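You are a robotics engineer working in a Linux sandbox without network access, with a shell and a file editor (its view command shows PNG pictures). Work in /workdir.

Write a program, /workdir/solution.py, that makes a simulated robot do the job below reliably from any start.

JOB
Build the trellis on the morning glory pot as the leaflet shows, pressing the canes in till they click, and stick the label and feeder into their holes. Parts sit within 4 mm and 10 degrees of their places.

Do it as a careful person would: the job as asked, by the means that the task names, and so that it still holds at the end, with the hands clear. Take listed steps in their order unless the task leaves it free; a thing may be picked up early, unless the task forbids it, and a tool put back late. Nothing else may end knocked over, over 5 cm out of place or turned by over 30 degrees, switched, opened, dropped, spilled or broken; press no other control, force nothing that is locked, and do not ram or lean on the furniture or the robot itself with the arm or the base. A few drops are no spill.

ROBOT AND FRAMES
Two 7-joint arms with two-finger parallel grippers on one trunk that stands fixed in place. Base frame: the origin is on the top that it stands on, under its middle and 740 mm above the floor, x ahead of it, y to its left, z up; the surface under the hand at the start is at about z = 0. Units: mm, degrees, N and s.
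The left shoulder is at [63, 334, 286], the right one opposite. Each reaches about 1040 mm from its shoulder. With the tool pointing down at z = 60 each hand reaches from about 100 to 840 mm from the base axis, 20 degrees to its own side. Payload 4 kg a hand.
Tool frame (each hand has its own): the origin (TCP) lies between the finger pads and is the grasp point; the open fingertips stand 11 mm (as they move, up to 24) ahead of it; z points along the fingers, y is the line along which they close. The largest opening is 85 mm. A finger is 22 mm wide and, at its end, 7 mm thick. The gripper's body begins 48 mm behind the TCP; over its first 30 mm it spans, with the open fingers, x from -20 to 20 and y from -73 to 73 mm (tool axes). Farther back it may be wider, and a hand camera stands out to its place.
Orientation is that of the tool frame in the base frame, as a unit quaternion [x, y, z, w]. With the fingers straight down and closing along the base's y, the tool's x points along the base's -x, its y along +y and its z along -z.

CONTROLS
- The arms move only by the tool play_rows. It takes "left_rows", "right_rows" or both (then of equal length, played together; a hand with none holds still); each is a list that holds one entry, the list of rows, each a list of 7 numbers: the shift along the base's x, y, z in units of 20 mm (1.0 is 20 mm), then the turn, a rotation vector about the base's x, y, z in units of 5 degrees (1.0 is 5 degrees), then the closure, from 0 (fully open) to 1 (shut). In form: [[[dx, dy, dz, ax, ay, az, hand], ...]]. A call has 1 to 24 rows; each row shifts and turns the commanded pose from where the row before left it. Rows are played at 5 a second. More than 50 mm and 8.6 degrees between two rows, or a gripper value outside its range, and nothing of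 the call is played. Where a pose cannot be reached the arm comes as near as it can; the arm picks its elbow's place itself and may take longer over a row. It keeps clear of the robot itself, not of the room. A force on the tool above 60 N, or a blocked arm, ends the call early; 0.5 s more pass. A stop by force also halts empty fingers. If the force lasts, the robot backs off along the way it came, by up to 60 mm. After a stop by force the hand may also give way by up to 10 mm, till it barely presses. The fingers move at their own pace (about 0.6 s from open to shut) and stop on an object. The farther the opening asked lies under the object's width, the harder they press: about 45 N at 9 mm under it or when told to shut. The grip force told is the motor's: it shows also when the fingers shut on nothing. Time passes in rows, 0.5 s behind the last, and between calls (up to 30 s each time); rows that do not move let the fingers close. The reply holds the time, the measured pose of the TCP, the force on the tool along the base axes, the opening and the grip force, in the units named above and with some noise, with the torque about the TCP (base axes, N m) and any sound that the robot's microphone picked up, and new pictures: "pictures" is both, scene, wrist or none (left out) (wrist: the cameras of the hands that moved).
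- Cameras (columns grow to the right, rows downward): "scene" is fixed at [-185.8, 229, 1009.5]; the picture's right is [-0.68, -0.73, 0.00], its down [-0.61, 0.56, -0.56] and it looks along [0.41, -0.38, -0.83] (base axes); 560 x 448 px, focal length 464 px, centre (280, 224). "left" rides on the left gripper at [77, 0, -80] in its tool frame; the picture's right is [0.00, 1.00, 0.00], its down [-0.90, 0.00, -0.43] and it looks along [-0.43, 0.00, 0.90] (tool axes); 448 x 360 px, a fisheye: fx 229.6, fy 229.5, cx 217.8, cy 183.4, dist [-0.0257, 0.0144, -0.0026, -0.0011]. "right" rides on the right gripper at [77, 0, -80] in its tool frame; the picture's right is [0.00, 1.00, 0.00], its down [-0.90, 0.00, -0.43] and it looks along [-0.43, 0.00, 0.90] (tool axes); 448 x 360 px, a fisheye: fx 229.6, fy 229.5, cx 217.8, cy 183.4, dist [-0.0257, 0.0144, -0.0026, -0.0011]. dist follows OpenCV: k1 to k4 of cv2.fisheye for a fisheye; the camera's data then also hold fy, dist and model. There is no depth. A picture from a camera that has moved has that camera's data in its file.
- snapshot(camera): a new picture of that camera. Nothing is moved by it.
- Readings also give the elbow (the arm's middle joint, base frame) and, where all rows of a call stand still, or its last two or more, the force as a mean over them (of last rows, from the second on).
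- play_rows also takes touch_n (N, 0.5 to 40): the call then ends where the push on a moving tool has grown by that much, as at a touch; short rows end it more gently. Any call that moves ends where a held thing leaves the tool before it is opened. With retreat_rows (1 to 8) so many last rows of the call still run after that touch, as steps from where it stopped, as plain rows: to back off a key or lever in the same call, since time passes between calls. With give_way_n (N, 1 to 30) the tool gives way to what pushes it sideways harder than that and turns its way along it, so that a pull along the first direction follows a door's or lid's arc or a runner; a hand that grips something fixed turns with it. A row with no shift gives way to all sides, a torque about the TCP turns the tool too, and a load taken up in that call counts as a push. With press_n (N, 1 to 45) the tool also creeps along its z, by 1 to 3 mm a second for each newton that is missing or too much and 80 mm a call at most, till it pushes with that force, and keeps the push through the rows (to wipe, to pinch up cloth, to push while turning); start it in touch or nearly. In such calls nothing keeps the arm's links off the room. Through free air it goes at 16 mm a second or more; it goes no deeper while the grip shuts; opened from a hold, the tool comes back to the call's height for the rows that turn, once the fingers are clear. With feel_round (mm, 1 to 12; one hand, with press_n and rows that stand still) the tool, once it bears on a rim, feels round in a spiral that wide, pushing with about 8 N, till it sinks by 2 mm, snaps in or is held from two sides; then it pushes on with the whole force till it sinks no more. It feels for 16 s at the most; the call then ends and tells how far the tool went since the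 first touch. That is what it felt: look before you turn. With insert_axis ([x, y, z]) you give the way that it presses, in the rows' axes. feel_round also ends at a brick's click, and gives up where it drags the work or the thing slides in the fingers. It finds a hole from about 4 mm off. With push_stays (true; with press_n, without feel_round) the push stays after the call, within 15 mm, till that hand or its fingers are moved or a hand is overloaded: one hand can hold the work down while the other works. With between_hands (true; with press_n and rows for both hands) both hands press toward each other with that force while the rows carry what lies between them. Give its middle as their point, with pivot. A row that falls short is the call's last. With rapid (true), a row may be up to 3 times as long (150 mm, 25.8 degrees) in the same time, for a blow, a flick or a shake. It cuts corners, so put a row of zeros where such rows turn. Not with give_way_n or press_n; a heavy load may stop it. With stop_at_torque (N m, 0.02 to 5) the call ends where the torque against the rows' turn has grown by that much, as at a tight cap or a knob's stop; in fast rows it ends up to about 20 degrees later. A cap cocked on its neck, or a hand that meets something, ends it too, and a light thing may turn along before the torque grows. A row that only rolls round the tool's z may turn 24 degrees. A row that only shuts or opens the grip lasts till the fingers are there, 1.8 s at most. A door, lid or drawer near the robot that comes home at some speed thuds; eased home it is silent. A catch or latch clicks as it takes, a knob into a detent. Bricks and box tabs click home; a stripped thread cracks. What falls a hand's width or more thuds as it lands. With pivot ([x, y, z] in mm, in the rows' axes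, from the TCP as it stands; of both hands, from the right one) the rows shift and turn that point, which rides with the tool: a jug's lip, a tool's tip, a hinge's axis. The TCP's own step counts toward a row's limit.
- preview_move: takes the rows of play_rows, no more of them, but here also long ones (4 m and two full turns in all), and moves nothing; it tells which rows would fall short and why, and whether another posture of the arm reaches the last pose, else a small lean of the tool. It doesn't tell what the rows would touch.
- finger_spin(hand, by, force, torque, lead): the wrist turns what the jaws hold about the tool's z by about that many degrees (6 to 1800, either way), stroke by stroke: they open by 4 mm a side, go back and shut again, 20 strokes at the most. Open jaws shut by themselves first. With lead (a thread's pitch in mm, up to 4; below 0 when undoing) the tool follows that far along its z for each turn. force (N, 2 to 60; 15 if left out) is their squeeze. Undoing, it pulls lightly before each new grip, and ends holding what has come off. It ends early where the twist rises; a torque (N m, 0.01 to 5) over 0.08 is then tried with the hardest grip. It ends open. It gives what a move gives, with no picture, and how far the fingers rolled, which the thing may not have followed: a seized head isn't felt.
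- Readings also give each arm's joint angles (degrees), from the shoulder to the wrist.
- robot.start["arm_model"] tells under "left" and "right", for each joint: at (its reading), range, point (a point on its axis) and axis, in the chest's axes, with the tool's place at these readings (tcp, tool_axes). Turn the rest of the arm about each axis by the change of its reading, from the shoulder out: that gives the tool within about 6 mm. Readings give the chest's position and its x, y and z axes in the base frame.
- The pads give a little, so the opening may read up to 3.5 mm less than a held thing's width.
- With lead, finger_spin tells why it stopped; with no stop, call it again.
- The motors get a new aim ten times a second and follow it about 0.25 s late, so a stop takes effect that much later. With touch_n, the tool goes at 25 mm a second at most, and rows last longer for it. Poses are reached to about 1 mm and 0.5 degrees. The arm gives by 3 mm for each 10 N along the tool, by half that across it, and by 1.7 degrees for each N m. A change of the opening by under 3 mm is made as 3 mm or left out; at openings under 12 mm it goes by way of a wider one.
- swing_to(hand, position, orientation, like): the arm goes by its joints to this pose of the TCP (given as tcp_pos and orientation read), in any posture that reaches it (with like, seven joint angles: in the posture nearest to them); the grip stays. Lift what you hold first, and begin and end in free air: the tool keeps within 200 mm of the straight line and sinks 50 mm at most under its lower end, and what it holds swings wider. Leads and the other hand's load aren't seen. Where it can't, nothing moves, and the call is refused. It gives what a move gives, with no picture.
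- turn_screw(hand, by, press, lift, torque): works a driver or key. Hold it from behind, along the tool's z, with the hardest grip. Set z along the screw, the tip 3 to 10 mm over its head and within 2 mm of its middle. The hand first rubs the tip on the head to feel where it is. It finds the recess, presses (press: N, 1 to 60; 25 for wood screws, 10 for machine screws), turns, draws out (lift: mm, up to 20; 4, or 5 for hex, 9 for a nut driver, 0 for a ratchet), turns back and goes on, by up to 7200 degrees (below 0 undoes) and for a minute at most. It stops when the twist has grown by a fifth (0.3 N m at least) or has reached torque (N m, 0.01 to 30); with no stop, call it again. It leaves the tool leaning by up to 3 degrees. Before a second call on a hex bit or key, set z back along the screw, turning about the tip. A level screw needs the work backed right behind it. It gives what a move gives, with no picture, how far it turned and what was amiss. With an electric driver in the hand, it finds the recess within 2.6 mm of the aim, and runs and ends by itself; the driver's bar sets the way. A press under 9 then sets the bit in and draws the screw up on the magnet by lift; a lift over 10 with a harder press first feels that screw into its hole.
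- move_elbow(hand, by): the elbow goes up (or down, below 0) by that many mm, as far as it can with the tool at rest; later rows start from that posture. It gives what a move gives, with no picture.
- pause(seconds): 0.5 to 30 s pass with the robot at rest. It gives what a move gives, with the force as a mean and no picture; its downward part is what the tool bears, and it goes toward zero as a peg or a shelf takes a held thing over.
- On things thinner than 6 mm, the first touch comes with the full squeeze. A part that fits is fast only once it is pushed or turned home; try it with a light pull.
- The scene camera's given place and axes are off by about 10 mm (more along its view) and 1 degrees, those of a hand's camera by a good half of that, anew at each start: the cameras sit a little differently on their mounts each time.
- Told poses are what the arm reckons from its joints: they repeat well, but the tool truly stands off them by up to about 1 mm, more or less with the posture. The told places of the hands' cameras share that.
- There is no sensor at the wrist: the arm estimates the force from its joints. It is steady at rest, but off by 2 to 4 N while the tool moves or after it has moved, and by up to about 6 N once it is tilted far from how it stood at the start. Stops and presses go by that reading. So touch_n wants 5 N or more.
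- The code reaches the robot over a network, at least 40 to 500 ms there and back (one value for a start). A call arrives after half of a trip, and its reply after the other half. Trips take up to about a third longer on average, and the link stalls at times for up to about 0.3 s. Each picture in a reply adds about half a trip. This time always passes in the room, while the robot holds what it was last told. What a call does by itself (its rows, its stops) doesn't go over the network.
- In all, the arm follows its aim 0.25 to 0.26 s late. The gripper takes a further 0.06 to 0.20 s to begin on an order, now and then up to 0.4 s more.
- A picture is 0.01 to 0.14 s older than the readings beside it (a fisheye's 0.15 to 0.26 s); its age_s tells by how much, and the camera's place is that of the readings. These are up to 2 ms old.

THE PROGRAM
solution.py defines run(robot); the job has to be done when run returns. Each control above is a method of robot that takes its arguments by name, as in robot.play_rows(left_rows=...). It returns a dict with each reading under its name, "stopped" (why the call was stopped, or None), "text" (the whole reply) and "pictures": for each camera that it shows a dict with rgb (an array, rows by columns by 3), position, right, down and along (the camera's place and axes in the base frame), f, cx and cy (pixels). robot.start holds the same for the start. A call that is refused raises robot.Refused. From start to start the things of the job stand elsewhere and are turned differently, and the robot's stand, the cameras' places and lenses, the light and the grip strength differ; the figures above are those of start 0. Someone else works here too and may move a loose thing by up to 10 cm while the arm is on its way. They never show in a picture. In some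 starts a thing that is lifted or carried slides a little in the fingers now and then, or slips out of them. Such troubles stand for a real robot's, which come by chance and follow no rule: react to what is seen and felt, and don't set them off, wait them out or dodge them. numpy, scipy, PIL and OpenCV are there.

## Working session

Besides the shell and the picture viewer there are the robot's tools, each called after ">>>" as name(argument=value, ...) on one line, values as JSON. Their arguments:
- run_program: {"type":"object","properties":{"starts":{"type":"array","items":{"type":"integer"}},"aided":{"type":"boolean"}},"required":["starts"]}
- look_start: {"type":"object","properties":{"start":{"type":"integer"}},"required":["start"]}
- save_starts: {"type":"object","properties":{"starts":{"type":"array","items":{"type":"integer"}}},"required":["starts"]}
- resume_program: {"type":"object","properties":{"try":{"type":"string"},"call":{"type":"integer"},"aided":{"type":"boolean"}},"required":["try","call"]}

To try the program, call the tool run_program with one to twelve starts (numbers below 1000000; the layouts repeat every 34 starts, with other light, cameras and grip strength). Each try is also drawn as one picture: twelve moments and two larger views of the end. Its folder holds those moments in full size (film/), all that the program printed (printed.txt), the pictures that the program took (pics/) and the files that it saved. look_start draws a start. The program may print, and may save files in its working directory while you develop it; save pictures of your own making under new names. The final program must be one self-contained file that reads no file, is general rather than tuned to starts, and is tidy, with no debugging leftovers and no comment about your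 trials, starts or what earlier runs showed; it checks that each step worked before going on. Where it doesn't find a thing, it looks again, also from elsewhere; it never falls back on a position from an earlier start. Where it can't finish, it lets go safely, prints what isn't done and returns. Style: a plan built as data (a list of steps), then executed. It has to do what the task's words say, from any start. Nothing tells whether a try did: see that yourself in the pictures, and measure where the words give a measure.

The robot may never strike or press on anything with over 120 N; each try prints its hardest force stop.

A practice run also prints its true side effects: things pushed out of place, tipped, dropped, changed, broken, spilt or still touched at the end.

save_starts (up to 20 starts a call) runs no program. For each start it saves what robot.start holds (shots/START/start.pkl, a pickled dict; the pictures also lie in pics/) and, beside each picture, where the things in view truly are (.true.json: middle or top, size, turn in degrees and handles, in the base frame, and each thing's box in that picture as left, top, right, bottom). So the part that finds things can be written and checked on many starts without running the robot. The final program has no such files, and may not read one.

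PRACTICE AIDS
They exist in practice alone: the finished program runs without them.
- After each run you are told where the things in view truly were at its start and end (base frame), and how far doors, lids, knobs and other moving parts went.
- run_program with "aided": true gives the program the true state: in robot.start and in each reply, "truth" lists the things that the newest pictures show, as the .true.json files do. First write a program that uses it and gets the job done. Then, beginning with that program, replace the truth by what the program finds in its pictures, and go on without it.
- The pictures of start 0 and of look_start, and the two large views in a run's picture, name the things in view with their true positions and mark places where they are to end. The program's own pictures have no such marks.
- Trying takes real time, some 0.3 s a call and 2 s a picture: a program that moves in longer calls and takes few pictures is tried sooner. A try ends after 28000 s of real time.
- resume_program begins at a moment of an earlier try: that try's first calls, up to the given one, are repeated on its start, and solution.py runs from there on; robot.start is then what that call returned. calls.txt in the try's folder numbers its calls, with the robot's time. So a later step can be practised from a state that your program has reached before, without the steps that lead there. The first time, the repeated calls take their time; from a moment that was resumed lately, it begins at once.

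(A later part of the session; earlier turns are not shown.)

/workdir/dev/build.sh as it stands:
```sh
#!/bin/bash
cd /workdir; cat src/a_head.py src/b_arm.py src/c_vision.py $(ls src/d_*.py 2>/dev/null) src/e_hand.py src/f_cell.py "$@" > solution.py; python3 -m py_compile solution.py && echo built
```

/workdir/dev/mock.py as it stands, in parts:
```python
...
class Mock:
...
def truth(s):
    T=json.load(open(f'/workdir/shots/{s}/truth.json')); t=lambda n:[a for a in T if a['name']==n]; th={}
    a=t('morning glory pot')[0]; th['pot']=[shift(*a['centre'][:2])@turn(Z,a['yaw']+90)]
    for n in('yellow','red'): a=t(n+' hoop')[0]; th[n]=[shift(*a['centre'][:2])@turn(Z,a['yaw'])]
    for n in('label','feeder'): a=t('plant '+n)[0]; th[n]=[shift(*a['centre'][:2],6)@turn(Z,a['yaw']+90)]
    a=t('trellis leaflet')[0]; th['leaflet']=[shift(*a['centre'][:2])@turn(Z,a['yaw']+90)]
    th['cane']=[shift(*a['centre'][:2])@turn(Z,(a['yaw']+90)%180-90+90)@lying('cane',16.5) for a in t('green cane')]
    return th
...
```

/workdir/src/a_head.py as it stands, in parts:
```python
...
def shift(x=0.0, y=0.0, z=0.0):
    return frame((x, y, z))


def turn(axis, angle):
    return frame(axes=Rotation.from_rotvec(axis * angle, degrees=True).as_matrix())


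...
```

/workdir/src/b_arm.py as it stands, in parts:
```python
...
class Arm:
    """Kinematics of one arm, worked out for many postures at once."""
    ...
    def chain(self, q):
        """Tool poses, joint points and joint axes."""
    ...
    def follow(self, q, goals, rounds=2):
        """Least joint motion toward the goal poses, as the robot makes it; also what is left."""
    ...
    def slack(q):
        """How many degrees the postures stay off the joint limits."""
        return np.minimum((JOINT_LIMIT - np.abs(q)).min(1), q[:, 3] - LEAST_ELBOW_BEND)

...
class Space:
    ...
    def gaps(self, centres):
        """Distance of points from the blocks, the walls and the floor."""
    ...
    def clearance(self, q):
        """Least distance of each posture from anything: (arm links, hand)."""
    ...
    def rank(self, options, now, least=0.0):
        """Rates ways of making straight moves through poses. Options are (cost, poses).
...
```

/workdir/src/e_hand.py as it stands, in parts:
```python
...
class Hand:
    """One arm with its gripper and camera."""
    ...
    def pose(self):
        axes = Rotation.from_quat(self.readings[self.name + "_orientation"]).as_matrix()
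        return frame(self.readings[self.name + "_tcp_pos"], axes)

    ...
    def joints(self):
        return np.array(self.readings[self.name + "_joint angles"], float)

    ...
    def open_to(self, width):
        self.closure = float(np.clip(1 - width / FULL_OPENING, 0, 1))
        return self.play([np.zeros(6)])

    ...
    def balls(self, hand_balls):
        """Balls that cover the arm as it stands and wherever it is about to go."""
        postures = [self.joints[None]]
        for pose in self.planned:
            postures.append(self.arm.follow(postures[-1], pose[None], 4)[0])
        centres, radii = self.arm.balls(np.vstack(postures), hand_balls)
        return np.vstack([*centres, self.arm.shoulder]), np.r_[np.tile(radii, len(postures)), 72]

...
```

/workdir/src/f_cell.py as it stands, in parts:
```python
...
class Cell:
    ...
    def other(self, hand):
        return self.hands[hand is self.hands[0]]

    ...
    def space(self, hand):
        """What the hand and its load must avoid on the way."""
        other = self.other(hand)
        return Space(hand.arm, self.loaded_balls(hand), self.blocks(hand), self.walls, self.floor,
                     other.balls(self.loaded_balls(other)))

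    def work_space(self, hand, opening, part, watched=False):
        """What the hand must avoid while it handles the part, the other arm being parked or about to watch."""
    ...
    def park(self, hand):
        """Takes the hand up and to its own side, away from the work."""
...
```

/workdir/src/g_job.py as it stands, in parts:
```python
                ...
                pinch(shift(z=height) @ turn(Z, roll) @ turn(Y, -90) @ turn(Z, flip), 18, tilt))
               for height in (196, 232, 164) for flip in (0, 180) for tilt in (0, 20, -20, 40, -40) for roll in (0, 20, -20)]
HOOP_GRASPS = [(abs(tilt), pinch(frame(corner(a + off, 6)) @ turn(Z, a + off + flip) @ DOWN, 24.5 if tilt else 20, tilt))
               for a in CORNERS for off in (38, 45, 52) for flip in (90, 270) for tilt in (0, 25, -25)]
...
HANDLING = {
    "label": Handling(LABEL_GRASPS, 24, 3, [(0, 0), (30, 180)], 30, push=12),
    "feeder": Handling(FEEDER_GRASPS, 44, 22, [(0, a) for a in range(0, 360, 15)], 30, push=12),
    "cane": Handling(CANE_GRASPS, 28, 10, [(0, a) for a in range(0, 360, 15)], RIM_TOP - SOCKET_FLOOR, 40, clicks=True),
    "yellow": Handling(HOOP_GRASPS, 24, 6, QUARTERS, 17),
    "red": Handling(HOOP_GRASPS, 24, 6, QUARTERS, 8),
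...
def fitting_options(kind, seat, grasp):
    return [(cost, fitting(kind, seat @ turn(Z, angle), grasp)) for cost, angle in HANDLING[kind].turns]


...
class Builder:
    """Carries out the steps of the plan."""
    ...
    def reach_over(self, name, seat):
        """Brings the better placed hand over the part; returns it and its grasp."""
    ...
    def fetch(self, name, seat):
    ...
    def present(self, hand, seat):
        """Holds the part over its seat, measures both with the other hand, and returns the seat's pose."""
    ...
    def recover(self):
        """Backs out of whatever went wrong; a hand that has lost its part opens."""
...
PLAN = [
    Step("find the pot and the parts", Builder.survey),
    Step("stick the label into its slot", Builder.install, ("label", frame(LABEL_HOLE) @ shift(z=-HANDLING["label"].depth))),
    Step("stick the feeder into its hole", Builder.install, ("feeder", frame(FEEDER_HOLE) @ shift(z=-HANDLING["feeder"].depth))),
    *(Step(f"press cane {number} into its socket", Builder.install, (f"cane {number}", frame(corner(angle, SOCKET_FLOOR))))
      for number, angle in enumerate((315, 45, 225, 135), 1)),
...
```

```bash
cd /workdir; echo "## s1"; awk '/=== step 4/{p=1} /=== step 6/{p=0} p' runs/034_start1/printed.txt | grep "fit\|touch_n\|press cane\|w[0-9.]*/[45][0-9].*w\|snap'" | cut -c1-175 | sed 's/stopped in row.*//' ; echo "## s10";  awk '/=== step 2/{p=1} /=== step 3/{p=0} /=== step 4/{p=1} /=== step 5/{p=0} p' runs/034_start10/printed.txt | grep "fit\|touch_n\|stick the\|snap'" | cut -c1-175| sed 's/stopped in row.*//'; echo "## s15";  awk '/=== step 2/{p=1} /=== step 3/{p=0} p' runs/034_start15/printed.txt | grep "fit\|stick the\|snap'" | cut -c1-175| sed 's/stopped in row.*//'
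```

```text
## s1
=== step 4 at call 189: press cane 2 into its socket
   #198 t483.1 play_ l {'touch_n': 8.0} p[308.3, 319.5, 84.0] F[-0.4, 0.7, 1.7] w27.6/0.0 
  fit86 refine cane sup 0.98 v159 moved [ 0.15 -0.29  0.23 -0.15 -0.17 -0.  ] at [302.09 377.7   16.71] err [ 0.09  0.7  -0.29] yaw -88.4/0.0 tilt 90.0/90
  fit87 refine cane sup 0.84 v137 moved [-1.29 -0.53  1.75 -0.19  0.38  0.  ] at [302.06 379.67  16.58] err [ 0.06  2.67 -0.42] yaw -89.6/0.0 tilt 89.8/90
   #202 t489.3 play_ l {'touch_n': 8.0} p[308.7, 318.6, 33.6] F[-0.1, 0.3, 0.9] w27.6/0.0 
   #209 t505.6 play_ l {'touch_n': 8.0} p[419.4, 174.3, 329.0] F[0.3, -2.1, 0.2] w10.8/58.7 
  fit89 measure pot sup 0.75 v334 moved [-0.07  0.11 -0.19 -0.   -0.   -0.01] at [354.68  90.28 105.66] err [-0.32  0.28 -0.34] yaw 0.1/-90.0 tilt 0.0/0
  fit89 measure cane sup 0.95 v156 moved [ 1.39  0.77 -0.05  0.26 -0.12  0.  ] at [421.87 157.48 270.23] err [-0.13  0.48 -0.77] yaw 120.0/-46.0 tilt 0.2/0
   #228 t554.0 play_ l {'touch_n': 8.0} p[418.6, 173.9, 310.2] F[0.1, -1.8, 0.4] w10.8/58.6 ['
   #235 t563.3 play_ l {'touch_n': 8.0} p[420.2, 173.3, 310.5] F[0.8, -0.8, -1.3] w10.8/58.5 ['
   #242 t572.6 play_ l {'touch_n': 8.0} p[419.3, 175.9, 310.3] F[-1.4, -2.9, -2.4] w10.8/58.9 ['
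   #249 t582.1 play_ l {'touch_n': 8.0} p[417.0, 175.5, 310.5] F[-1.3, -1.3, 0.3] w10.8/59.1 ['
   #256 t591.4 play_ l {'touch_n': 8.0} p[416.5, 173.5, 310.6] F[-0.4, -1.6, 0.4] w10.8/58.7 ['
   #263 t600.7 play_ l {'touch_n': 8.0} p[416.5, 172.0, 310.4] F[-2.6, -3.3, -0.4] w10.8/58.9 ['
   #270 t610.0 play_ l {'touch_n': 8.0} p[419.2, 172.2, 310.3] F[0.0, 0.1, -1.3] w10.8/58.9 ['
press cane 2 into its socket: the cane 2 doesn't go in
   #274 t617.0 play_ l {'touch_n': 8.0} p[419.0, 172.5, 361.5] F[-0.5, -0.6, -1.3] w10.8/58.8 
   #279 t626.8 play_ l {'touch_n': 8.0} p[418.4, 173.5, 329.0] F[-2.5, -2.9, 0.3] w10.8/59.2 
  fit91 measure pot sup 0.74 v331 moved [-0.02 -0.01 -0.05  0.   -0.   -0.01] at [354.38  90.25 105.92] err [-0.62  0.25 -0.08] yaw 0.1/-90.0 tilt 0.0/0
  fit91 measure cane sup 0.91 v150 moved [ 7.43 -3.26  1.3  -1.11 -2.13 -0.  ] at [420.14 159.1  271.08] err [-0.86  0.1   0.08] yaw 120.2/-39.0 tilt 2.5/2
   #299 t673.4 play_ l {'touch_n': 8.0} p[418.3, 174.1, 281.0] F[0.2, -0.8, 1.0] w10.8/58.4 ['
   #304 t681.1 play_ l  p[418.3, 173.5, 279.4] F[1.8, 0.9, 21.6] w10.4/58.6 ['heard: snap']
  fit92 seated cane sup 0.92 v71 moved [ 0.07  0.2  -1.07 -0.15 -0.34  0.  ] at [420.57 155.95 221.35] err [-0.43 -0.05 -1.65] yaw 120.1/-37.0 tilt 0.4/0
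=== step 5 at call 309: press cane 3 into its socket
   #326 t735.3 play_ r {'touch_n': 8.0} p[346.9, 282.4, 83.1] F[-2.8, -0.4, 3.2] w28.4/0.1 
  fit93 refine cane sup 0.96 v155 moved [-0.06  0.96  0.3  -0.07  0.02 -0.  ] at [345.13 377.02  16.36] err [-0.87  0.02 -0.64] yaw -89.9/0.0 tilt 90.0/90
  fit94 refine cane sup 0.77 v124 moved [-2.87 -1.53 -0.22 -0.01 -0.11  0.  ] at [344.75 377.1   13.24] err [-1.25  0.1  -3.76] yaw 90.4/0.0 tilt 90.0/90
   #330 t741.5 play_ r {'touch_n': 8.0} p[345.6, 282.9, 35.5] F[-3.1, -0.1, 5.2] w28.4/0.1 
press cane 3 into its socket: the cane 3 is not between the fingers
   #336 t754.7 play_ r {'touch_n': 8.0} p[345.7, 282.5, 153.0] F[-2.1, 1.8, 1.2] w27.6/0.0 
   #352 t799.3 play_ r {'touch_n': 8.0} p[385.3, 319.7, 83.4] F[-2.4, 1.9, 1.9] w27.6/0.0 
  fit95 refine cane sup 0.98 v124 moved [-0.51  0.76  2.   -0.03  0.03  0.  ] at [389.96 376.42  16.11] err [-0.04  0.42 -0.89] yaw 90.8/0.0 tilt 90.0/90
  fit96 refine cane sup 0.85 v104 moved [-0.98 -0.77  0.45 -0.02 -0.14 -0.  ] at [390.04 378.86  15.24] err [ 0.04  2.86 -1.76] yaw 90.7/0.0 tilt 90.2/90
   #356 t805.5 play_ r {'touch_n': 8.0} p[384.7, 318.1, 33.1] F[-0.9, 2.6, 1.5] w27.6/0.1 
   #367 t829.5 play_ r {'touch_n': 8.0} p[294.1, 6.6, 328.2] F[-1.8, -0.5, 2.2] w10.8/58.8 
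  fit98 measure pot sup 0.66 v304 moved [ 0.02 -0.01  0.03 -0.   -0.   -0.01] at [356.24  90.6  106.11] err [1.24 0.6  0.11] yaw 0.3/-90.0 tilt 0.0/0
  fit98 measure cane sup 0.95 v118 moved [ 1.37  2.06  1.08  0.05 -0.3   0.  ] at [290.07  22.75 271.  ] err [1.07 0.75 1.  ] yaw -89.7/104.0 tilt 0.4/0
   #385 t871.7 play_ r {'touch_n': 8.0} p[293.8, 7.3, 282.0] F[-0.1, -0.2, 2.0] w10.8/59.0 ['
   #389 t878.0 play_ r  p[293.8, 7.6, 280.7] F[-1.1, -0.4, 18.3] w10.8/58.5 ['heard: snap']
  fit99 seated cane sup 1.00 v58 moved [ 0.07 -0.03 -0.    0.91 -0.67  0.  ] at [287.86  25.35 222.58] err [-1.14  2.35 -0.42] yaw -89.7/103.0 tilt 1.1/0
## s10
=== step 2 at call 82: stick the feeder into its hole
   #93 t208.8 play_ r {'touch_n': 8.0} p[456.3, -172.5, 161.6] F[1.0, 0.2, 0.8] w44.3/0.1 
  fit41 refine feeder sup 0.95 v82 moved [-0.23  0.51 -0.06  0.27  0.77 -0.  ] at [ 458.87 -175.49   63.12] err [-1.13 -0.49  1.12] yaw -56.0/-71.0 tilt 1.5/2
   #97 t213.3 play_ r {'touch_n': 8.0} p[456.8, -173.3, 111.7] F[1.2, 0.8, 1.4] w44.3/0.0 
   #103 t228.4 play_ r {'touch_n': 8.0} p[378.4, 51.2, 223.2] F[2.3, 0.4, 1.2] w22.7/58.0 
  fit47 measure pot sup 0.77 v555 moved [-0.04 -0.06 -0.1   0.   -0.   -0.01] at [404.86  90.93 105.74] err [-0.14  0.93 -0.26] yaw -0.0/-90.0 tilt 0.0/0
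  fit47 measure feeder sup 0.44 v113 moved [14.48  0.73  0.85 -0.61 -7.55 -0.03] at [380.1   56.51 174.31] err [0.1  1.51 0.31] yaw 59.9/44.0 tilt 1.7/1
stick the feeder into its hole: the feeder can't be made out in the hand
   #119 t265.9 play_ r {'touch_n': 8.0} p[378.4, 51.0, 256.2] F[2.0, 2.0, 1.7] w22.7/57.9 
   #124 t275.6 play_ r {'touch_n': 8.0} p[378.3, 51.3, 222.8] F[1.5, 0.9, 0.7] w22.7/57.7 
  fit113 measure pot sup 0.74 v554 moved [-0.   -0.04 -0.2   0.   -0.   -0.01] at [404.93  90.92 105.64] err [-0.07  0.92 -0.36] yaw -0.0/-90.0 tilt 0.0/0
  fit113 measure feeder sup 0.55 v121 moved [ 20.14   1.96   8.3    0.57 -14.14   0.25] at [380.24  56.75 173.88] err [ 0.24  1.75 -0.12] yaw 60.1/45.0 tilt 2.2/0
   #143 t311.9 play_ r {'touch_n': 8.0} p[377.5, 48.2, 175.7] F[1.5, 0.6, 6.2] w22.7/57.5 
  fit116 seated feeder sup 1.00 v35 moved [ 0.15  0.1   0.83 -0.24 -0.46 -0.  ] at [380.47  54.84 126.96] err [-1.53  0.84  0.96] yaw 60.0/45.0 tilt 0.5/0
   #219 t443.4 play_ l {'touch_n': 8.0} p[300.2, 329.6, 83.3] F[-1.0, 0.4, 0.8] w28.1/0.1 
  fit122 refine cane sup 0.92 v186 moved [ 1.44 -1.38  0.93 -0.13 -0.13 -0.  ] at [285.57 391.34  17.83] err [-0.43  1.34  0.83] yaw -75.9/14.0 tilt 90.1/90
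  fit123 refine cane sup 0.78 v161 moved [ 1.27  0.89 -0.34 -0.19  0.34 -0.  ] at [285.68 391.97  18.8 ] err [-0.32  1.97  1.8 ] yaw -76.0/14.0 tilt 89.6/90
   #223 t447.8 play_ l {'touch_n': 8.0} p[301.1, 328.8, 34.2] F[-0.6, 0.8, 1.7] w28.1/0.3 
   #230 t463.1 play_ l {'touch_n': 8.0} p[470.5, 172.3, 334.5] F[0.1, -0.4, -3.7] w10.8/57.4 
  fit125 measure pot sup 0.75 v300 moved [ 0.02  0.01  0.09  0.   -0.   -0.01] at [405.05  88.9  106.25] err [ 0.05 -1.1   0.25] yaw 0.5/-90.0 tilt 0.0/0
  fit125 measure cane sup 0.98 v118 moved [-1.87 -0.01  3.86 -0.19  0.11 -0.  ] at [470.22 154.32 274.05] err [-0.78 -0.68  1.05] yaw 90.3/-77.0 tilt 0.1/0
   #248 t497.7 play_ l {'touch_n': 8.0} p[471.6, 174.1, 314.2] F[1.0, -1.3, -4.3] w10.8/57.7 ['
   #255 t504.3 play_ l {'touch_n': 8.0} p[473.8, 173.8, 314.3] F[-0.5, -0.3, -2.2] w10.8/57.9 ['
   #262 t510.9 play_ l {'touch_n': 8.0} p[472.5, 175.5, 314.3] F[-0.1, -0.9, -3.5] w10.8/58.0 ['
   #269 t517.6 play_ l {'touch_n': 8.0} p[470.3, 175.8, 314.2] F[0.2, -1.0, -2.8] w10.8/57.7 ['
   #276 t524.1 play_ l {'touch_n': 8.0} p[469.3, 173.7, 314.3] F[-0.1, -0.7, -2.8] w10.8/57.6 ['
   #283 t532.3 play_ l {'touch_n': 8.0} p[470.2, 171.6, 285.6] F[0.3, 0.1, -1.9] w10.8/57.9 ['
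   #287 t537.4 play_ l  p[471.1, 173.0, 284.2] F[-0.9, 3.9, 14.1] w10.8/57.6 ['heard: snap']
  fit126 seated cane sup 1.00 v70 moved [-0.    0.07 -0.    0.03 -0.4  -0.  ] at [470.99 154.96 222.75] err [-1.01 -1.04 -0.25] yaw 90.5/-77.0 tilt 0.4/0
## s15
=== step 2 at call 85: stick the feeder into its hole
  fit41 refine feeder sup 0.93 v81 moved [-0.19  1.27  0.09  0.82 -0.05  0.  ] at [598.17  -5.12  62.72] err [-0.83  0.88  0.72] yaw 0.0/-94.0 tilt 1.7/2
  fit72 measure pot sup 0.81 v584 moved [-0.09 -0.02  0.06  0.    0.   -0.01] at [405.67  90.34 106.16] err [0.67 0.34 0.16] yaw -0.3/-90.0 tilt 0.0/0
  fit72 measure feeder sup 0.38 v112 moved [ 1.91  2.66  6.72  4.08 -1.09 -0.02] at [381.15  54.02 173.65] err [0.15 1.02 0.65] yaw -30.5/-124.0 tilt 1.1/0
stick the feeder into its hole: the feeder can't be made out in the hand
  fit107 measure pot sup 0.81 v563 moved [-0.03  0.02  0.03  0.    0.   -0.01] at [405.72  90.4  106.07] err [0.72 0.4  0.07] yaw -0.3/-90.0 tilt 0.0/0
  fit107 measure feeder sup 0.51 v106 moved [ 1.37 -3.29  7.33  0.39 -0.24 -0.01] at [382.51  54.05 174.62] err [0.51 0.05 0.62] yaw -30.5/-125.0 tilt 0.3/0
  fit116 seated feeder sup 0.97 v34 moved [-0.06 -0.04  0.82 -0.06 -0.56  0.  ] at [381.01  54.85 127.39] err [1.01 0.85 1.39] yaw -30.3/-125.0 tilt 0.6/0
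```

```bash
cd /workdir; ls runs/034_start0; sed -n '70,104p' runs/034_start0/calls.txt | cut -c1-260; cat dev/m7.py | head -30; sed -n 1,60p dev/mock.py
```

```text
calls.txt
film
film.png
log.pkl
pics
printed.txt
solution.py
state0.pkl
state1.pkl
70 205.5 s swing_to
71 207.8 s swing_to
72 209.4 s pause
73 209.8 s snapshot
74 215.9 s swing_to
75 218.7 s swing_to
76 221.4 s swing_to
77 224.8 s swing_to
78 228.6 s swing_to
79 232.2 s swing_to
80 235.3 s swing_to
81 239.3 s swing_to
82 241.6 s swing_to
83 243.6 s swing_to
84 246.6 s swing_to
85 248.0 s pause
86 248.4 s snapshot
87 250.1 s pause
88 250.4 s snapshot
89 254.9 s pause
90 256.4 s pause
91 257.5 s play_rows
92 259.6 s play_rows
93 261.6 s pause
94 263.0 s pause
95 264.9 s pause
96 266.4 s pause
97 268.3 s pause
98 269.9 s pause
99 271.8 s pause
100 273.4 s pause
101 275.3 s pause
102 276.7 s pause
from mock import *
s=15
st=pickle.load(open(f'/workdir/shots/{s}/start.pkl','rb')); th=truth(s); rob=Mock(st); b=Builder(rob); cell=b.cell
print('found',[ (f[:3,3],f[:3,2]) for f in [find([v],'cane') for v in cell.first_views] if f is not None], cell.walls)
cell.things.update(pot=th['pot'][0],leaflet=th['leaflet'][0],holder=th['label'][0],yellow=th['yellow'][0],red=th['red'][0]); cell.floor=35
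for ci in (0,1):
  for flip in (0,1):
    pose=th['cane'][ci]@(shift(z=275)@turn(X,180) if flip else np.eye(4)); cell.things['cane 1']=pose
    print('cane',pose[:3,3],pose[:3,2],'grasp at',carry(pose,196*Z))
    for h in cell.hands:
        H=HANDLING['cane']; opts=[(c,picking('cane',pose,g)) for c,g in H.grasps]
        rk=cell.work_space(h,H.opening,'cane 1').rank(opts,h.joints); print('  ',h.name,len(rk),sorted({int(w) for _,w,_ in rk}),[round(b.best_grasp(h,'cane 1',frame(corner(a,85)))[0],0) for a in (315,45,225,135)])
import sys; sys.path.insert(0,'/workdir')
import pickle,json,time,numpy as np, solution as S
from solution import *
np.set_printoptions(precision=1,suppress=True,linewidth=200)
class Mock:
    Refused=RuntimeError
    def __init__(s,st):
        s.start=st; s.r={k:v for k,v in st.items() if k!='pictures'}; s.n=0; s.swings=0
        s.H={n:Hand(None,n,dict(s.r)) for n in('left','right')}; s.pose={n:s.H[n].pose for n in s.H}; s.cell=None; s.minslack=99
    def out(s): s.n+=1; return dict(s.r,stopped=None,text='heard: snap')
    def set(s,h,q,p):
        s.pose[h]=p; s.r[h+'_joint angles']=list(q); s.r[h+'_tcp_pos']=list(p[:3,3]); s.r[h+'_orientation']=list(Rotation.from_matrix(p[:3,:3]).as_quat())
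    def swing_to(s,hand,position,orientation,like):
        s.swings+=1; s.set(hand,like,frame(position,Rotation.from_quat(orientation).as_matrix())); return s.out()
    def play_rows(s,**k):
        for h in ('left','right'):
            if h+'_rows' not in k: continue
            q=np.array([s.r[h+'_joint angles']]); p=s.pose[h]
            for row in k[h+'_rows'][0]:
                st=np.array(row[:6])*[20,20,20,5,5,5]; assert np.linalg.norm(st[:3])<50 and np.linalg.norm(st[3:])<8.6,st
                p=frame(p[:3,3]+st[:3],nudge(st)[:3,:3]@p[:3,:3]); q,left=s.H[h].arm.follow(q,p[None],4)
                s.minslack=min(s.minslack,Arm.slack(q)[0]); w=85*(1-row[6])
            s.set(h,q[0],p); s.r[h+'_grip_width']=w if w>1 else s.thick; s.r[h+'_contact_force']=[0,0,0]
        return s.out()
    def pause(s,seconds): return s.out()
    def snapshot(s,camera):
        c=s.pose[camera]@CAMERA_IN_TOOL; pic=dict(s.start['pictures'][camera],position=c[:3,3],right=c[:3,0],down=c[:3,1],along=c[:3,2]); return dict(s.out(),pictures={camera:pic})
def truth(s):
    T=json.load(open(f'/workdir/shots/{s}/truth.json')); t=lambda n:[a for a in T if a['name']==n]; th={}
    a=t('morning glory pot')[0]; th['pot']=[shift(*a['centre'][:2])@turn(Z,a['yaw']+90)]
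    for n in('yellow','red'): a=t(n+' hoop')[0]; th[n]=[shift(*a['centre'][:2])@turn(Z,a['yaw'])]
    for n in('label','feeder'): a=t('plant '+n)[0]; th[n]=[shift(*a['centre'][:2],6)@turn(Z,a['yaw']+90)]
    a=t('trellis leaflet')[0]; th['leaflet']=[shift(*a['centre'][:2])@turn(Z,a['yaw']+90)]
    th['cane']=[shift(*a['centre'][:2])@turn(Z,(a['yaw']+90)%180-90+90)@lying('cane',16.5) for a in t('green cane')]
    return th
def fake_fit(views,guesses,*a,**k):
    for g in guesses: g.support,g.votes=1,100
    return guesses
def play(s,verbose=True):
    st=pickle.load(open(f'/workdir/shots/{s}/start.pkl','rb')); th=truth(s); rob=Mock(st); b=Builder(rob); cell=b.cell
    S.fit=fake_fit; S.find=lambda views,kind,fallen=False: th[kind][(len(cell.seats)-2)%len(th[kind]) if kind=='cane' else 0]
    info=[]; lr=Cell.look_round; cg=Builder.reach_over
    def look_round(self,hand,target,*a,**k):
        V=lr(self,hand,target,*a,**k); W=[v.pose[:3,3]-target for v in V]
        info.append(f"{max(min(a,180-a) for a in [angle_between(u,w) for u in W for w in W]):.0f}/{max(map(np.linalg.norm,W))/10:.0f}"); return V
    def choose(self,name,seat):
        h,g=cg(self,name,seat); k=[i for i,x in enumerate(HANDLING[kind_of(name)].grasps) if x[1] is g][0]; info.append(f'{name[0]}{name[-1]}:{h.name[0].upper()}{k}'); return h,g
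    S.note=lambda n,x: info.append(f'P{len(x)}{x[:1]}'.replace(' ','')) if n=='pairs' else None
    Cell.look_round=look_round; Builder.reach_over=choose; t0=time.time()
    try:
        for step in PLAN:
            if step.arguments: rob.thick=HANDLING[kind_of(step.arguments[0])].thickness
            step.action(b,*step.arguments)
        res='OK'
    except Trouble as e:
        import traceback; res=f"FAIL {step.title}: {e} @"+">".join(f.name for f in traceback.extract_tb(e.__traceback__)[1:])
    Cell.look_round=lr; Builder.reach_over=cg
    print(s,res,f'calls {rob.n} sw {rob.swings} slack {rob.minslack:.0f} {time.time()-t0:.0f}s',' '.join(info) if verbose else '',flush=True)
if __name__=='__main__':
    for s in map(int,sys.argv[1:]): play(s)
```

```bash
cd /workdir; export OMP_NUM_THREADS=1 OPENBLAS_NUM_THREADS=1; dev/build.sh src/g_job.py; cat > dev/m8.py <<'E'
from mock import *
import traceback
def load(run,k,s):
    d=pickle.load(open(f'/workdir/runs/{run}/state{k}.pkl','rb')); st=pickle.load(open(f'/workdir/shots/{s%34}/start.pkl','rb')); rob=Mock(st); b=Builder(rob)
    vars(b).update(d['job']); vars(b.cell).update(d['cell']); return rob,b
S.fit=fake_fit; S.note=lambda *a:None
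if __name__=='__main__':
    rob,b=load('034_start8',7,8); c=b.cell; rob.thick=6
    for h in c.hands: c.park(h)
    c.things['yellow']=shift(259.2,-93.1)@turn(Z,24); seat=PLAN[7].arguments[1]
    h,g=b.reach_over('yellow',seat); print(h.name,h.pose[:3,3],h.joints, c.things['pot'][:3,3])
    # as in the run
    best=min((g for _,g in HOOP_GRASPS),key=lambda g:np.linalg.norm((c.things['yellow']@g)[:3,3]-[211.3,-12.5,25.6])); print((c.things['yellow']@g)[:3,3])
    h.open_to(0); h.load,h.grasp='yellow',g
    sp=c.space(h); print('clear',sp.clearance(h.joints[None]))
    cen,rad=h.arm.balls(h.joints[None],sp.hand_balls); gp=sp.gaps(cen)[0]-rad; i=np.argsort(gp)[:5]; print(i,gp[i],cen[0][i])
    try: b.present(h,seat); print('ok')
    except Trouble as e: traceback.print_exc()
E
cd dev; python3 m8.py 2>&1 | tail -20
```

```text
built
Traceback (most recent call last):
  File "/workdir/dev/m8.py", line 17, in <module>
    try: b.present(h,seat); print('ok')
         ~~~~~~~~~^^^^^^^^
  File "/workdir/solution.py", line 1319, in present
    which = cell.travel(hand, cell.work_space(hand, handling.release, hand.load, True).rank(options, hand.joints, 2))
  File "/workdir/solution.py", line 1008, in travel
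    raise NoWay(f"the {hand.name} hand has no free way")
solution.NoWay: the right hand has no free way
right [210.8 -12.5 146. ] [ 36.   23.5 -37.3 116.9  19.7  45.8 -53.9] [404.4  90.6   0. ]
[210.8 -12.5  26. ]
clear (array([97.3]), array([22.4]))
[20 44 43 45 42] [22.4 28.5 29.  34.1 35.6] [[283.6  31.3 244. ]
 [306.2 -11.7 126. ]
 [318.4 -20.  126. ]
 [292.9  -5.3 126. ]
 [329.1 -30.2 126. ]]
```

```bash
cd /workdir; python3 - <<'E'
import pickle,cv2,numpy as np
L=pickle.load(open('runs/034_start15/log.pkl','rb'))['log']
ims=[(n,p['rgb']) for n,c,p,t in L if n in (311,320,335,344)]
cv2.imwrite('v/a.png',cv2.resize(np.vstack([np.hstack([i for _,i in ims[:2]]),np.hstack([i for _,i in ims[2:]])]),None,fx=1.4,fy=1.4)[...,::-1])
E
```

```text
(no output)
```

View /workdir/v/a.png

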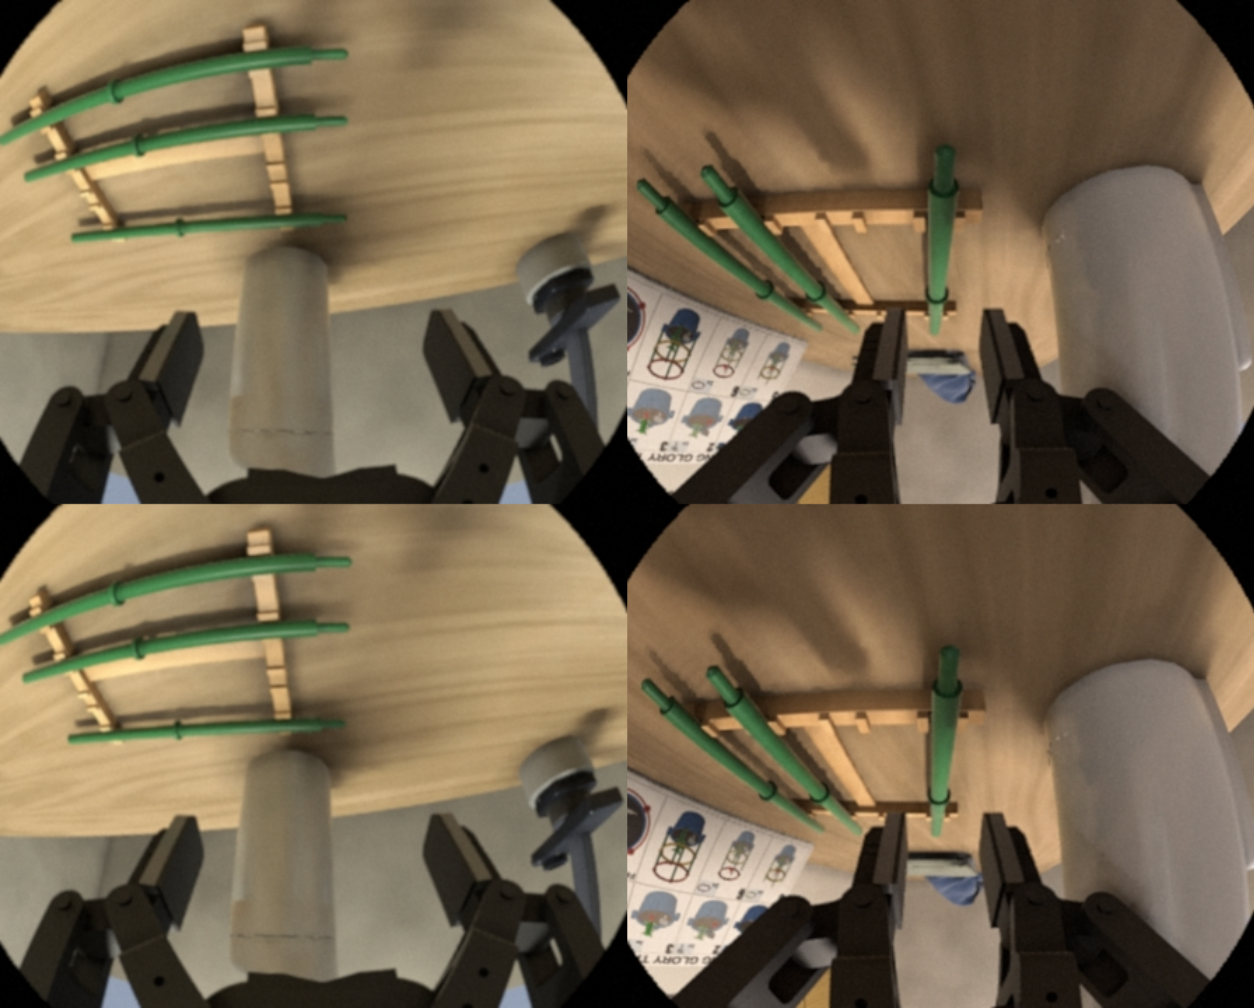

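```bash
cd /workdir; export OMP_NUM_THREADS=1 OPENBLAS_NUM_THREADS=1; cat >> dev/m8.py <<'E'
    H=HANDLING['yellow']; opts=fitting_options('yellow',c.things['pot']@seat,g); rk=c.work_space(h,H.release,'yellow',True).rank(opts,h.joints,2)
    print(len(rk),[(round(a),int(w)) for a,w,_ in rk[:10]]); print([np.array(sp.clearance(q[None])).ravel() for _,_,q in rk[:6]])
    q=h.joints[None]
    for lv in range(8):
        t=h.arm.chain(q)[0]; t[:,:3,3]+=25*Z-15*t[:,:3,2]; q=h.arm.follow(q,t)[0]; print(lv,np.array(sp.clearance(q)).ravel(),Arm.slack(q))
    print(c.things.keys())
E
cd dev; python3 m8.py 2>&1 | tail -12; cd ..; sed -i 's/for height in (196, 232, 164)/for height in (196, 180, 160)/' src/g_job.py; dev/build.sh src/g_job.py; cd dev; python3 m7.py
```

```text
 [329.1 -30.2 126. ]]
17 [(17, 2), (18, 2), (23, 2), (26, 2), (32, 2), (34, 2), (38, 1), (39, 1), (41, 1), (43, 1)]
[array([112.3,  45.6]), array([105.3,  45.6]), array([100.3,  45.6]), array([100.3,  45.6]), array([114.5,  45.6]), array([83.3, 45.6])]
0 [98.5 22.4] [24.8]
1 [95.1 22.4] [29.2]
2 [91.6 22.6] [34.1]
3 [89.2 31.9] [35.8]
4 [87.8 31.9] [28.7]
5 [87.2 32.4] [21.5]
6 [87.6 52.4] [14.1]
7 [89.  85.9] [6.5]
dict_keys(['pot', 'leaflet', 'label', 'feeder', 'yellow', 'red', 'holder', 'cane 1', 'cane 2', 'cane 3', 'cane 4'])
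built
found [(array([315.5, 498.1,  13. ]), array([-0.1, -1. , -0. ])), (array([317.6, 506.3,  21.1]), array([-0.1, -1. , -0. ]))] (np.float64(745.0), np.float64(-480.0))
cane [188.4 511.7  16.5] [-0.1 -1.   0. ] grasp at [167.9 316.8  16.5]
   left 132 [11, 14, 26, 29, 41, 44, 56, 59, 71, 89] [np.float64(90.0), np.float64(90.0), np.float64(118.0), np.float64(93.0)]
   right 174 [8, 12, 14, 20, 26, 42, 44, 56, 62, 74, 77, 86] [np.float64(53.0), np.float64(52.0), np.float64(53.0), np.float64(87.0)]
cane [159.6 238.3  16.5] [ 0.1  1.  -0. ] grasp at [180.1 433.2  16.5]
   left 573 [7, 12, 13, 14, 19, 24, 25, 26, 37, 42, 43, 44, 49, 54, 55, 56, 67, 72, 73, 74, 79, 84, 85, 86] [np.float64(44.0), np.float64(44.0), np.float64(71.0), np.float64(47.0)]
   right 167 [4, 10, 22, 28, 34, 40, 52, 58, 64, 70, 82, 88] [np.float64(84.0), np.float64(52.0), np.float64(71.0), np.float64(87.0)]
cane [230.4 506.7  16.5] [-0.1 -1.   0. ] grasp at [209.9 311.8  16.5]
   left 307 [5, 8, 11, 14, 20, 23, 26, 29, 35, 38, 41, 44, 50, 53, 56, 59, 65, 69, 71, 74, 83, 86, 87, 89] [np.float64(63.0), np.float64(63.0), np.float64(89.0), np.float64(67.0)]
   right 473 [2, 6, 8, 12, 13, 14, 17, 18, 20, 24, 26, 32, 36, 38, 42, 43, 44, 47, 48, 50, 54, 56, 66, 68, 72, 74, 78, 80, 84, 86] [np.float64(37.0), np.float64(33.0), np.float64(37.0), np.float64(69.0)]
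cane [201.6 233.3  16.5] [ 0.1  1.  -0. ] grasp at [222.1 428.2  16.5]
   left 671 [1, 6, 7, 12, 13, 14, 16, 18, 19, 24, 25, 26, 31, 37, 42, 43, 44, 46, 49, 54, 55, 56, 61, 67, 72, 73, 74, 76, 79, 84, 85, 86] [np.float64(41.0), np.float64(41.0), np.float64(68.0), np.float64(44.0)]
   right 300 [4, 9, 10, 22, 27, 28, 34, 39, 40, 52, 57, 58, 63, 64, 69, 70, 81, 82, 87, 88] [np.float64(84.0), np.float64(52.0), np.float64(71.0), np.float64(87.0)]
```

```bash
cd /workdir; export OMP_NUM_THREADS=1 OPENBLAS_NUM_THREADS=1; cat > dev/m9.py <<'E'
from m8 import *
rob,b=load('034_start0',1,0); c=b.cell; rob.thick=3
S.find=lambda views,kind,fallen=False: c.things[kind]
seat=PLAN[1].arguments[1]
for h in c.hands: c.park(h)
sw=Hand.swing
def swing(s,p): print(s.name,'swing',np.array(p)); sw(s,p)
Hand.swing=swing
h=b.fetch('label',seat); b.present(h,seat); print(h.name,h.pose[:3,3]); b.recover(); print(h.pose[:3,3])
w=c.other(h); sp=c.space(w); print(w.pose[:3,3],sp.clearance(w.joints[None]))
t=time.time()
try: c.park(w); print('ok')
except Trouble as e: print(e)
print(time.time()-t)
E
cd dev; python3 m9.py 2>&1 | tail -32; python3 - <<'E'
import pickle
L=pickle.load(open('/workdir/runs/034_start0/log.pkl','rb'))['log']
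for n,c,p,t in L[-3:]: print(n,c,p['position'],p['along'])
E
```

```text
right swing [[   1.1   18.3   -0.   118.5  -18.9   28.2 -135.6]]
right swing [[-25.   35.8 -24.6  85.2 -14.2  73.7 -63.1]]
right swing [[ -6.6  30.1 -44.7  81.5   0.5  97.3 -36.6]
 [ 23.9  28.8 -32.4  92.9   8.   93.8  -8.4]
 [ 22.9  20.1 -42.9 109.8  24.7  85.3  14. ]]
left swing [[  -1.7  -36.7  -22.3   48.4 -103.1    0.6   -2.4]
 [  -6.5  -50.9  -81.    66.3 -109.9  -20.1   65. ]
 [  -7.8  -33.1 -120.9  102.  -128.9  -31.5   78.3]
 [ -44.   -58.9 -143.5  103.4 -125.1  -51.7   37.2]]
left swing [[ -18.3  -54.2 -140.    93.7 -120.3  -44.4   75.5]
 [ -11.     2.3 -138.2   30.   -83.    29.     4.6]
 [  -3.8    6.7  -76.1   19.4 -121.    32.8   -9.5]
 [   6.4   22.3  -30.9   42.3 -111.4  100.3  -70.9]
 [  12.7   40.8  -22.2   77.5  -33.1   79.3  -65.6]]
right [ 262.1 -183.4  209.6]
[ 262.1 -183.4  241.6]
[388.7 -63.8 268.4] (array([40.2]), array([15.3]))
left swing [[  33.1   42.     9.7   92.4  -23.6  108.1  -91.6]
 [ -34.2  -21.    12.4   89.2   12.1   77.  -102. ]]
ok
0.32570743560791016
73 left [  96.1 -144.5  248.4] [ 0.6986 -0.1842 -0.6914]
86 left [467.9  15.4 263.1] [-0.6794 -0.6799 -0.2761]
88 right [260.8 -76.9 240.4] [ 0.0026 -0.8269 -0.5624]
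```

```bash
cd /workdir; cat dev/t_lab.py | head -40; cat dev/ov.py | head -30; grep -h "measure\|eyes\|seated\|refine" runs/034_*/printed.txt | sed 's/eyes \[.*\] \(red\|yellow\)/eyes \1/' | awk '{k=$2" "$3; a[k]=a[k]" "$5} END{for(k in a) print k":"a[k]}' | sort | sed 's/ 0\./ ./g'
```

```text
import sys,pickle,numpy as np,cv2
exec(''.join(open(f'/workdir/src/{f}.py').read() for f in ('a_head','b_arm','c_vision','d_find','e_hand','f_cell')))
d=pickle.load(open(f'/workdir/runs/{sys.argv[1]}/log.pkl','rb')); ims=[]
for n,cam,lens,T in d['log']:
    t=[a for a in T or [] if a['name']=='plant label']
    if not t: continue
    v=View(lens,Camera(),(np.array([[0,0,-999.]]),np.array([1.]))); p=np.array(t[0]['centre'])+[0,0,25]
    dd=np.linalg.norm(p-v.pose[:3,3]); e=unit(v.pose[:3,3]-p)
    if dd>330 or abs(e[0])<0.45: continue
    r=unit(np.cross(Z,e)); u=np.cross(e,r)
    g=np.stack(np.meshgrid(np.arange(-40,40,0.4),np.arange(40,-40,-0.4)),-1)
    im=cv2.remap(np.clip(v.rgb,0,255).astype('u1'),v.project(p+g[...,:1]*r+g[...,1:]*u).astype('f4'),None,cv2.INTER_CUBIC)
    cv2.putText(im,f'{n} az{heading(e):.0f}',(4,14),0,0.5,(255,0,0),1); ims.append(im)
ims=(ims+[ims[0]*0]*12)[:12]
cv2.imwrite('/workdir/v/a.png',np.vstack([np.hstack(ims[:6]),np.hstack(ims[6:])])[...,::-1])
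import sys,pickle,json,time; sys.path.insert(0,'/workdir')
from solution import *
np.set_printoptions(precision=2,suppress=True,linewidth=220)
def six(p): return step_between(np.eye(4),p)
def save(n,im): cv2.imwrite(n,np.ascontiguousarray(np.clip(im,0,255).astype('u1')[...,::-1]))
def overlay(view,guesses,S=3,crop=None,pts=None):
    im=cv2.resize(np.clip(view.rgb,0,255).astype('u1'),None,fx=S,fy=S,interpolation=cv2.INTER_CUBIC)
    allp=[]
    for g in guesses:
        for ch,P,px,nn in edges_in_view(view,g):
            off,w=find_edges(view,ch,px,nn,1.5)
            for p,o,ww in zip(px,off,w):
                q=(p+.5)*S-.5; allp.append(q); cv2.circle(im,tuple(int(round(a*16)) for a in q),20,(255,255,0) if ww>.3 and abs(o)<1.1 else (255,0,0),-1,cv2.LINE_AA,4)
    if pts is not None:
        for p in view.project(pts):
            q=(p+.5)*S-.5; allp.append(q); cv2.circle(im,tuple(int(round(a*16)) for a in q),24,(0,255,255),-1,cv2.LINE_AA,4)
    if crop and allp:
        a=np.array(allp); c=(a.min(0)+a.max(0))/2; w,h=crop
        x=int(np.clip(c[0]-w/2,0,im.shape[1]-w)); y=int(np.clip(c[1]-h/2,0,im.shape[0]-h)); im=im[y:y+h,x:x+w]
    return im
def tile(ims,n):
    h=max(i.shape[0] for i in ims); w=max(i.shape[1] for i in ims)
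    ims=[np.pad(i,((0,h-i.shape[0]),(0,w-i.shape[1]),(0,0))) for i in ims]
    while len(ims)%n: ims.append(np.zeros_like(ims[0]))
    return np.vstack([np.hstack(ims[k:k+n]) for k in range(0,len(ims),n)])
eyes red: .94 .93 .92
eyes tips: .56 .52 .59 .46 .52 .58
eyes yellow: .78 .75 .67
measure cane: .97 .95 .91 .95 .94 1.00 .98 .80 .98 .93 .98 1.00 .94 .96 .93 .94 1.00 .88 .98
measure feeder: .46 .44 .55 .38 .51 .73 .49
measure label: .42 .57 .72 .69 .65 .77
measure pot: .85 .85 .54 .81 .75 .74 .66 .62 .88 .77 .74 .59 .75 .70 .60 .84 .81 .81 .72 .82 .77 .84 .76 .70 .70 .67 .84 .75 .58 .73 .68 .59
measure red: .85 .90 .83 .84
measure tips: .69 .57 .73 .67 .71 .75 .44
measure yellow: .81 .72 .56
refine cane: .96 .80 .98 .84 .96 .77 .98 .85 1.00 .85 .96 .82 .92 .78 .96 .78 .93 .75 .98 .77 .92 .81 .91 .83 .93 .81 .93 .82 .88 .77 .93 .77 .99 .82 .94 .76 .98 .81 .96 .75 .96 .71 .95 .73 .97 .80 1.00 .85
refine feeder: 1.00 .95 .93 1.00 .88
refine label: .51 .85 .89 .94 .89 .92
refine red: .96 .93 .92
refine yellow: .99 .96 .96 .01 .98
seated cane: 1.00 .92 1.00 .97 1.00 1.00 .96 1.00 1.00 .98 1.00 .98 .94 1.00 1.00 1.00 1.00
seated feeder: .97 1.00 1.00 .97 .97 .94
seated label: 1.00 1.00 1.00 .93 1.00
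seated red: .92 .91
seated yellow: .69 .64 .55
t1135.2 swing: p[264.1,
the red: on
```

```bash
cd /workdir; python3 - <<'E'
import json,glob
known=('morning glory pot','plant label','plant feeder','green cane','yellow hoop','red hoop','trellis leaflet','label block','cane rest')
for s in range(34):
    T=json.load(open(f'shots/{s}/truth.json')); pot=[a for a in T if a['name']==known[0]][0]['centre']
    o=[(a['name'][-14:],[int(x) for x in a['centre']],[int(x) for x in a.get('size',[])]) for a in T if a['name'] not in known]
    if o: print(s,'pot',[int(x) for x in pot[:2]],o)
E
```

```text
(no output)
```

```bash
cd /workdir; python3 - <<'E'
import json,glob,cv2,numpy as np
known=('morning glory pot','plant label','plant feeder','green cane','yellow hoop','red hoop','trellis leaflet','label block','cane rest')
for s in range(34):
    o={}
    for f in glob.glob(f'shots/{s}/pics/*.true.json'):
        T=json.load(open(f)); T=T if isinstance(T,list) else T.get('things',[])
        for a in T:
            if a['name'] not in known: o[a['name']]=([int(x) for x in a.get('centre',a.get('middle',[]))],[int(x) for x in a.get('size',[])])
    if o: print(s,o)
ims=[cv2.resize(cv2.imread(glob.glob(f'shots/{s}/pics/*scene.png')[0]),None,fx=0.45,fy=0.45,interpolation=cv2.INTER_AREA) for s in range(34)]
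for s,i in enumerate(ims): cv2.putText(i,str(s),(4,16),0,0.6,(0,0,255),2)
ims+=[ims[0]*0]*2
cv2.imwrite('v/a.png',np.vstack([np.hstack(ims[k:k+6]) for k in range(0,36,6)]))
E
```

```text
(no output)
```

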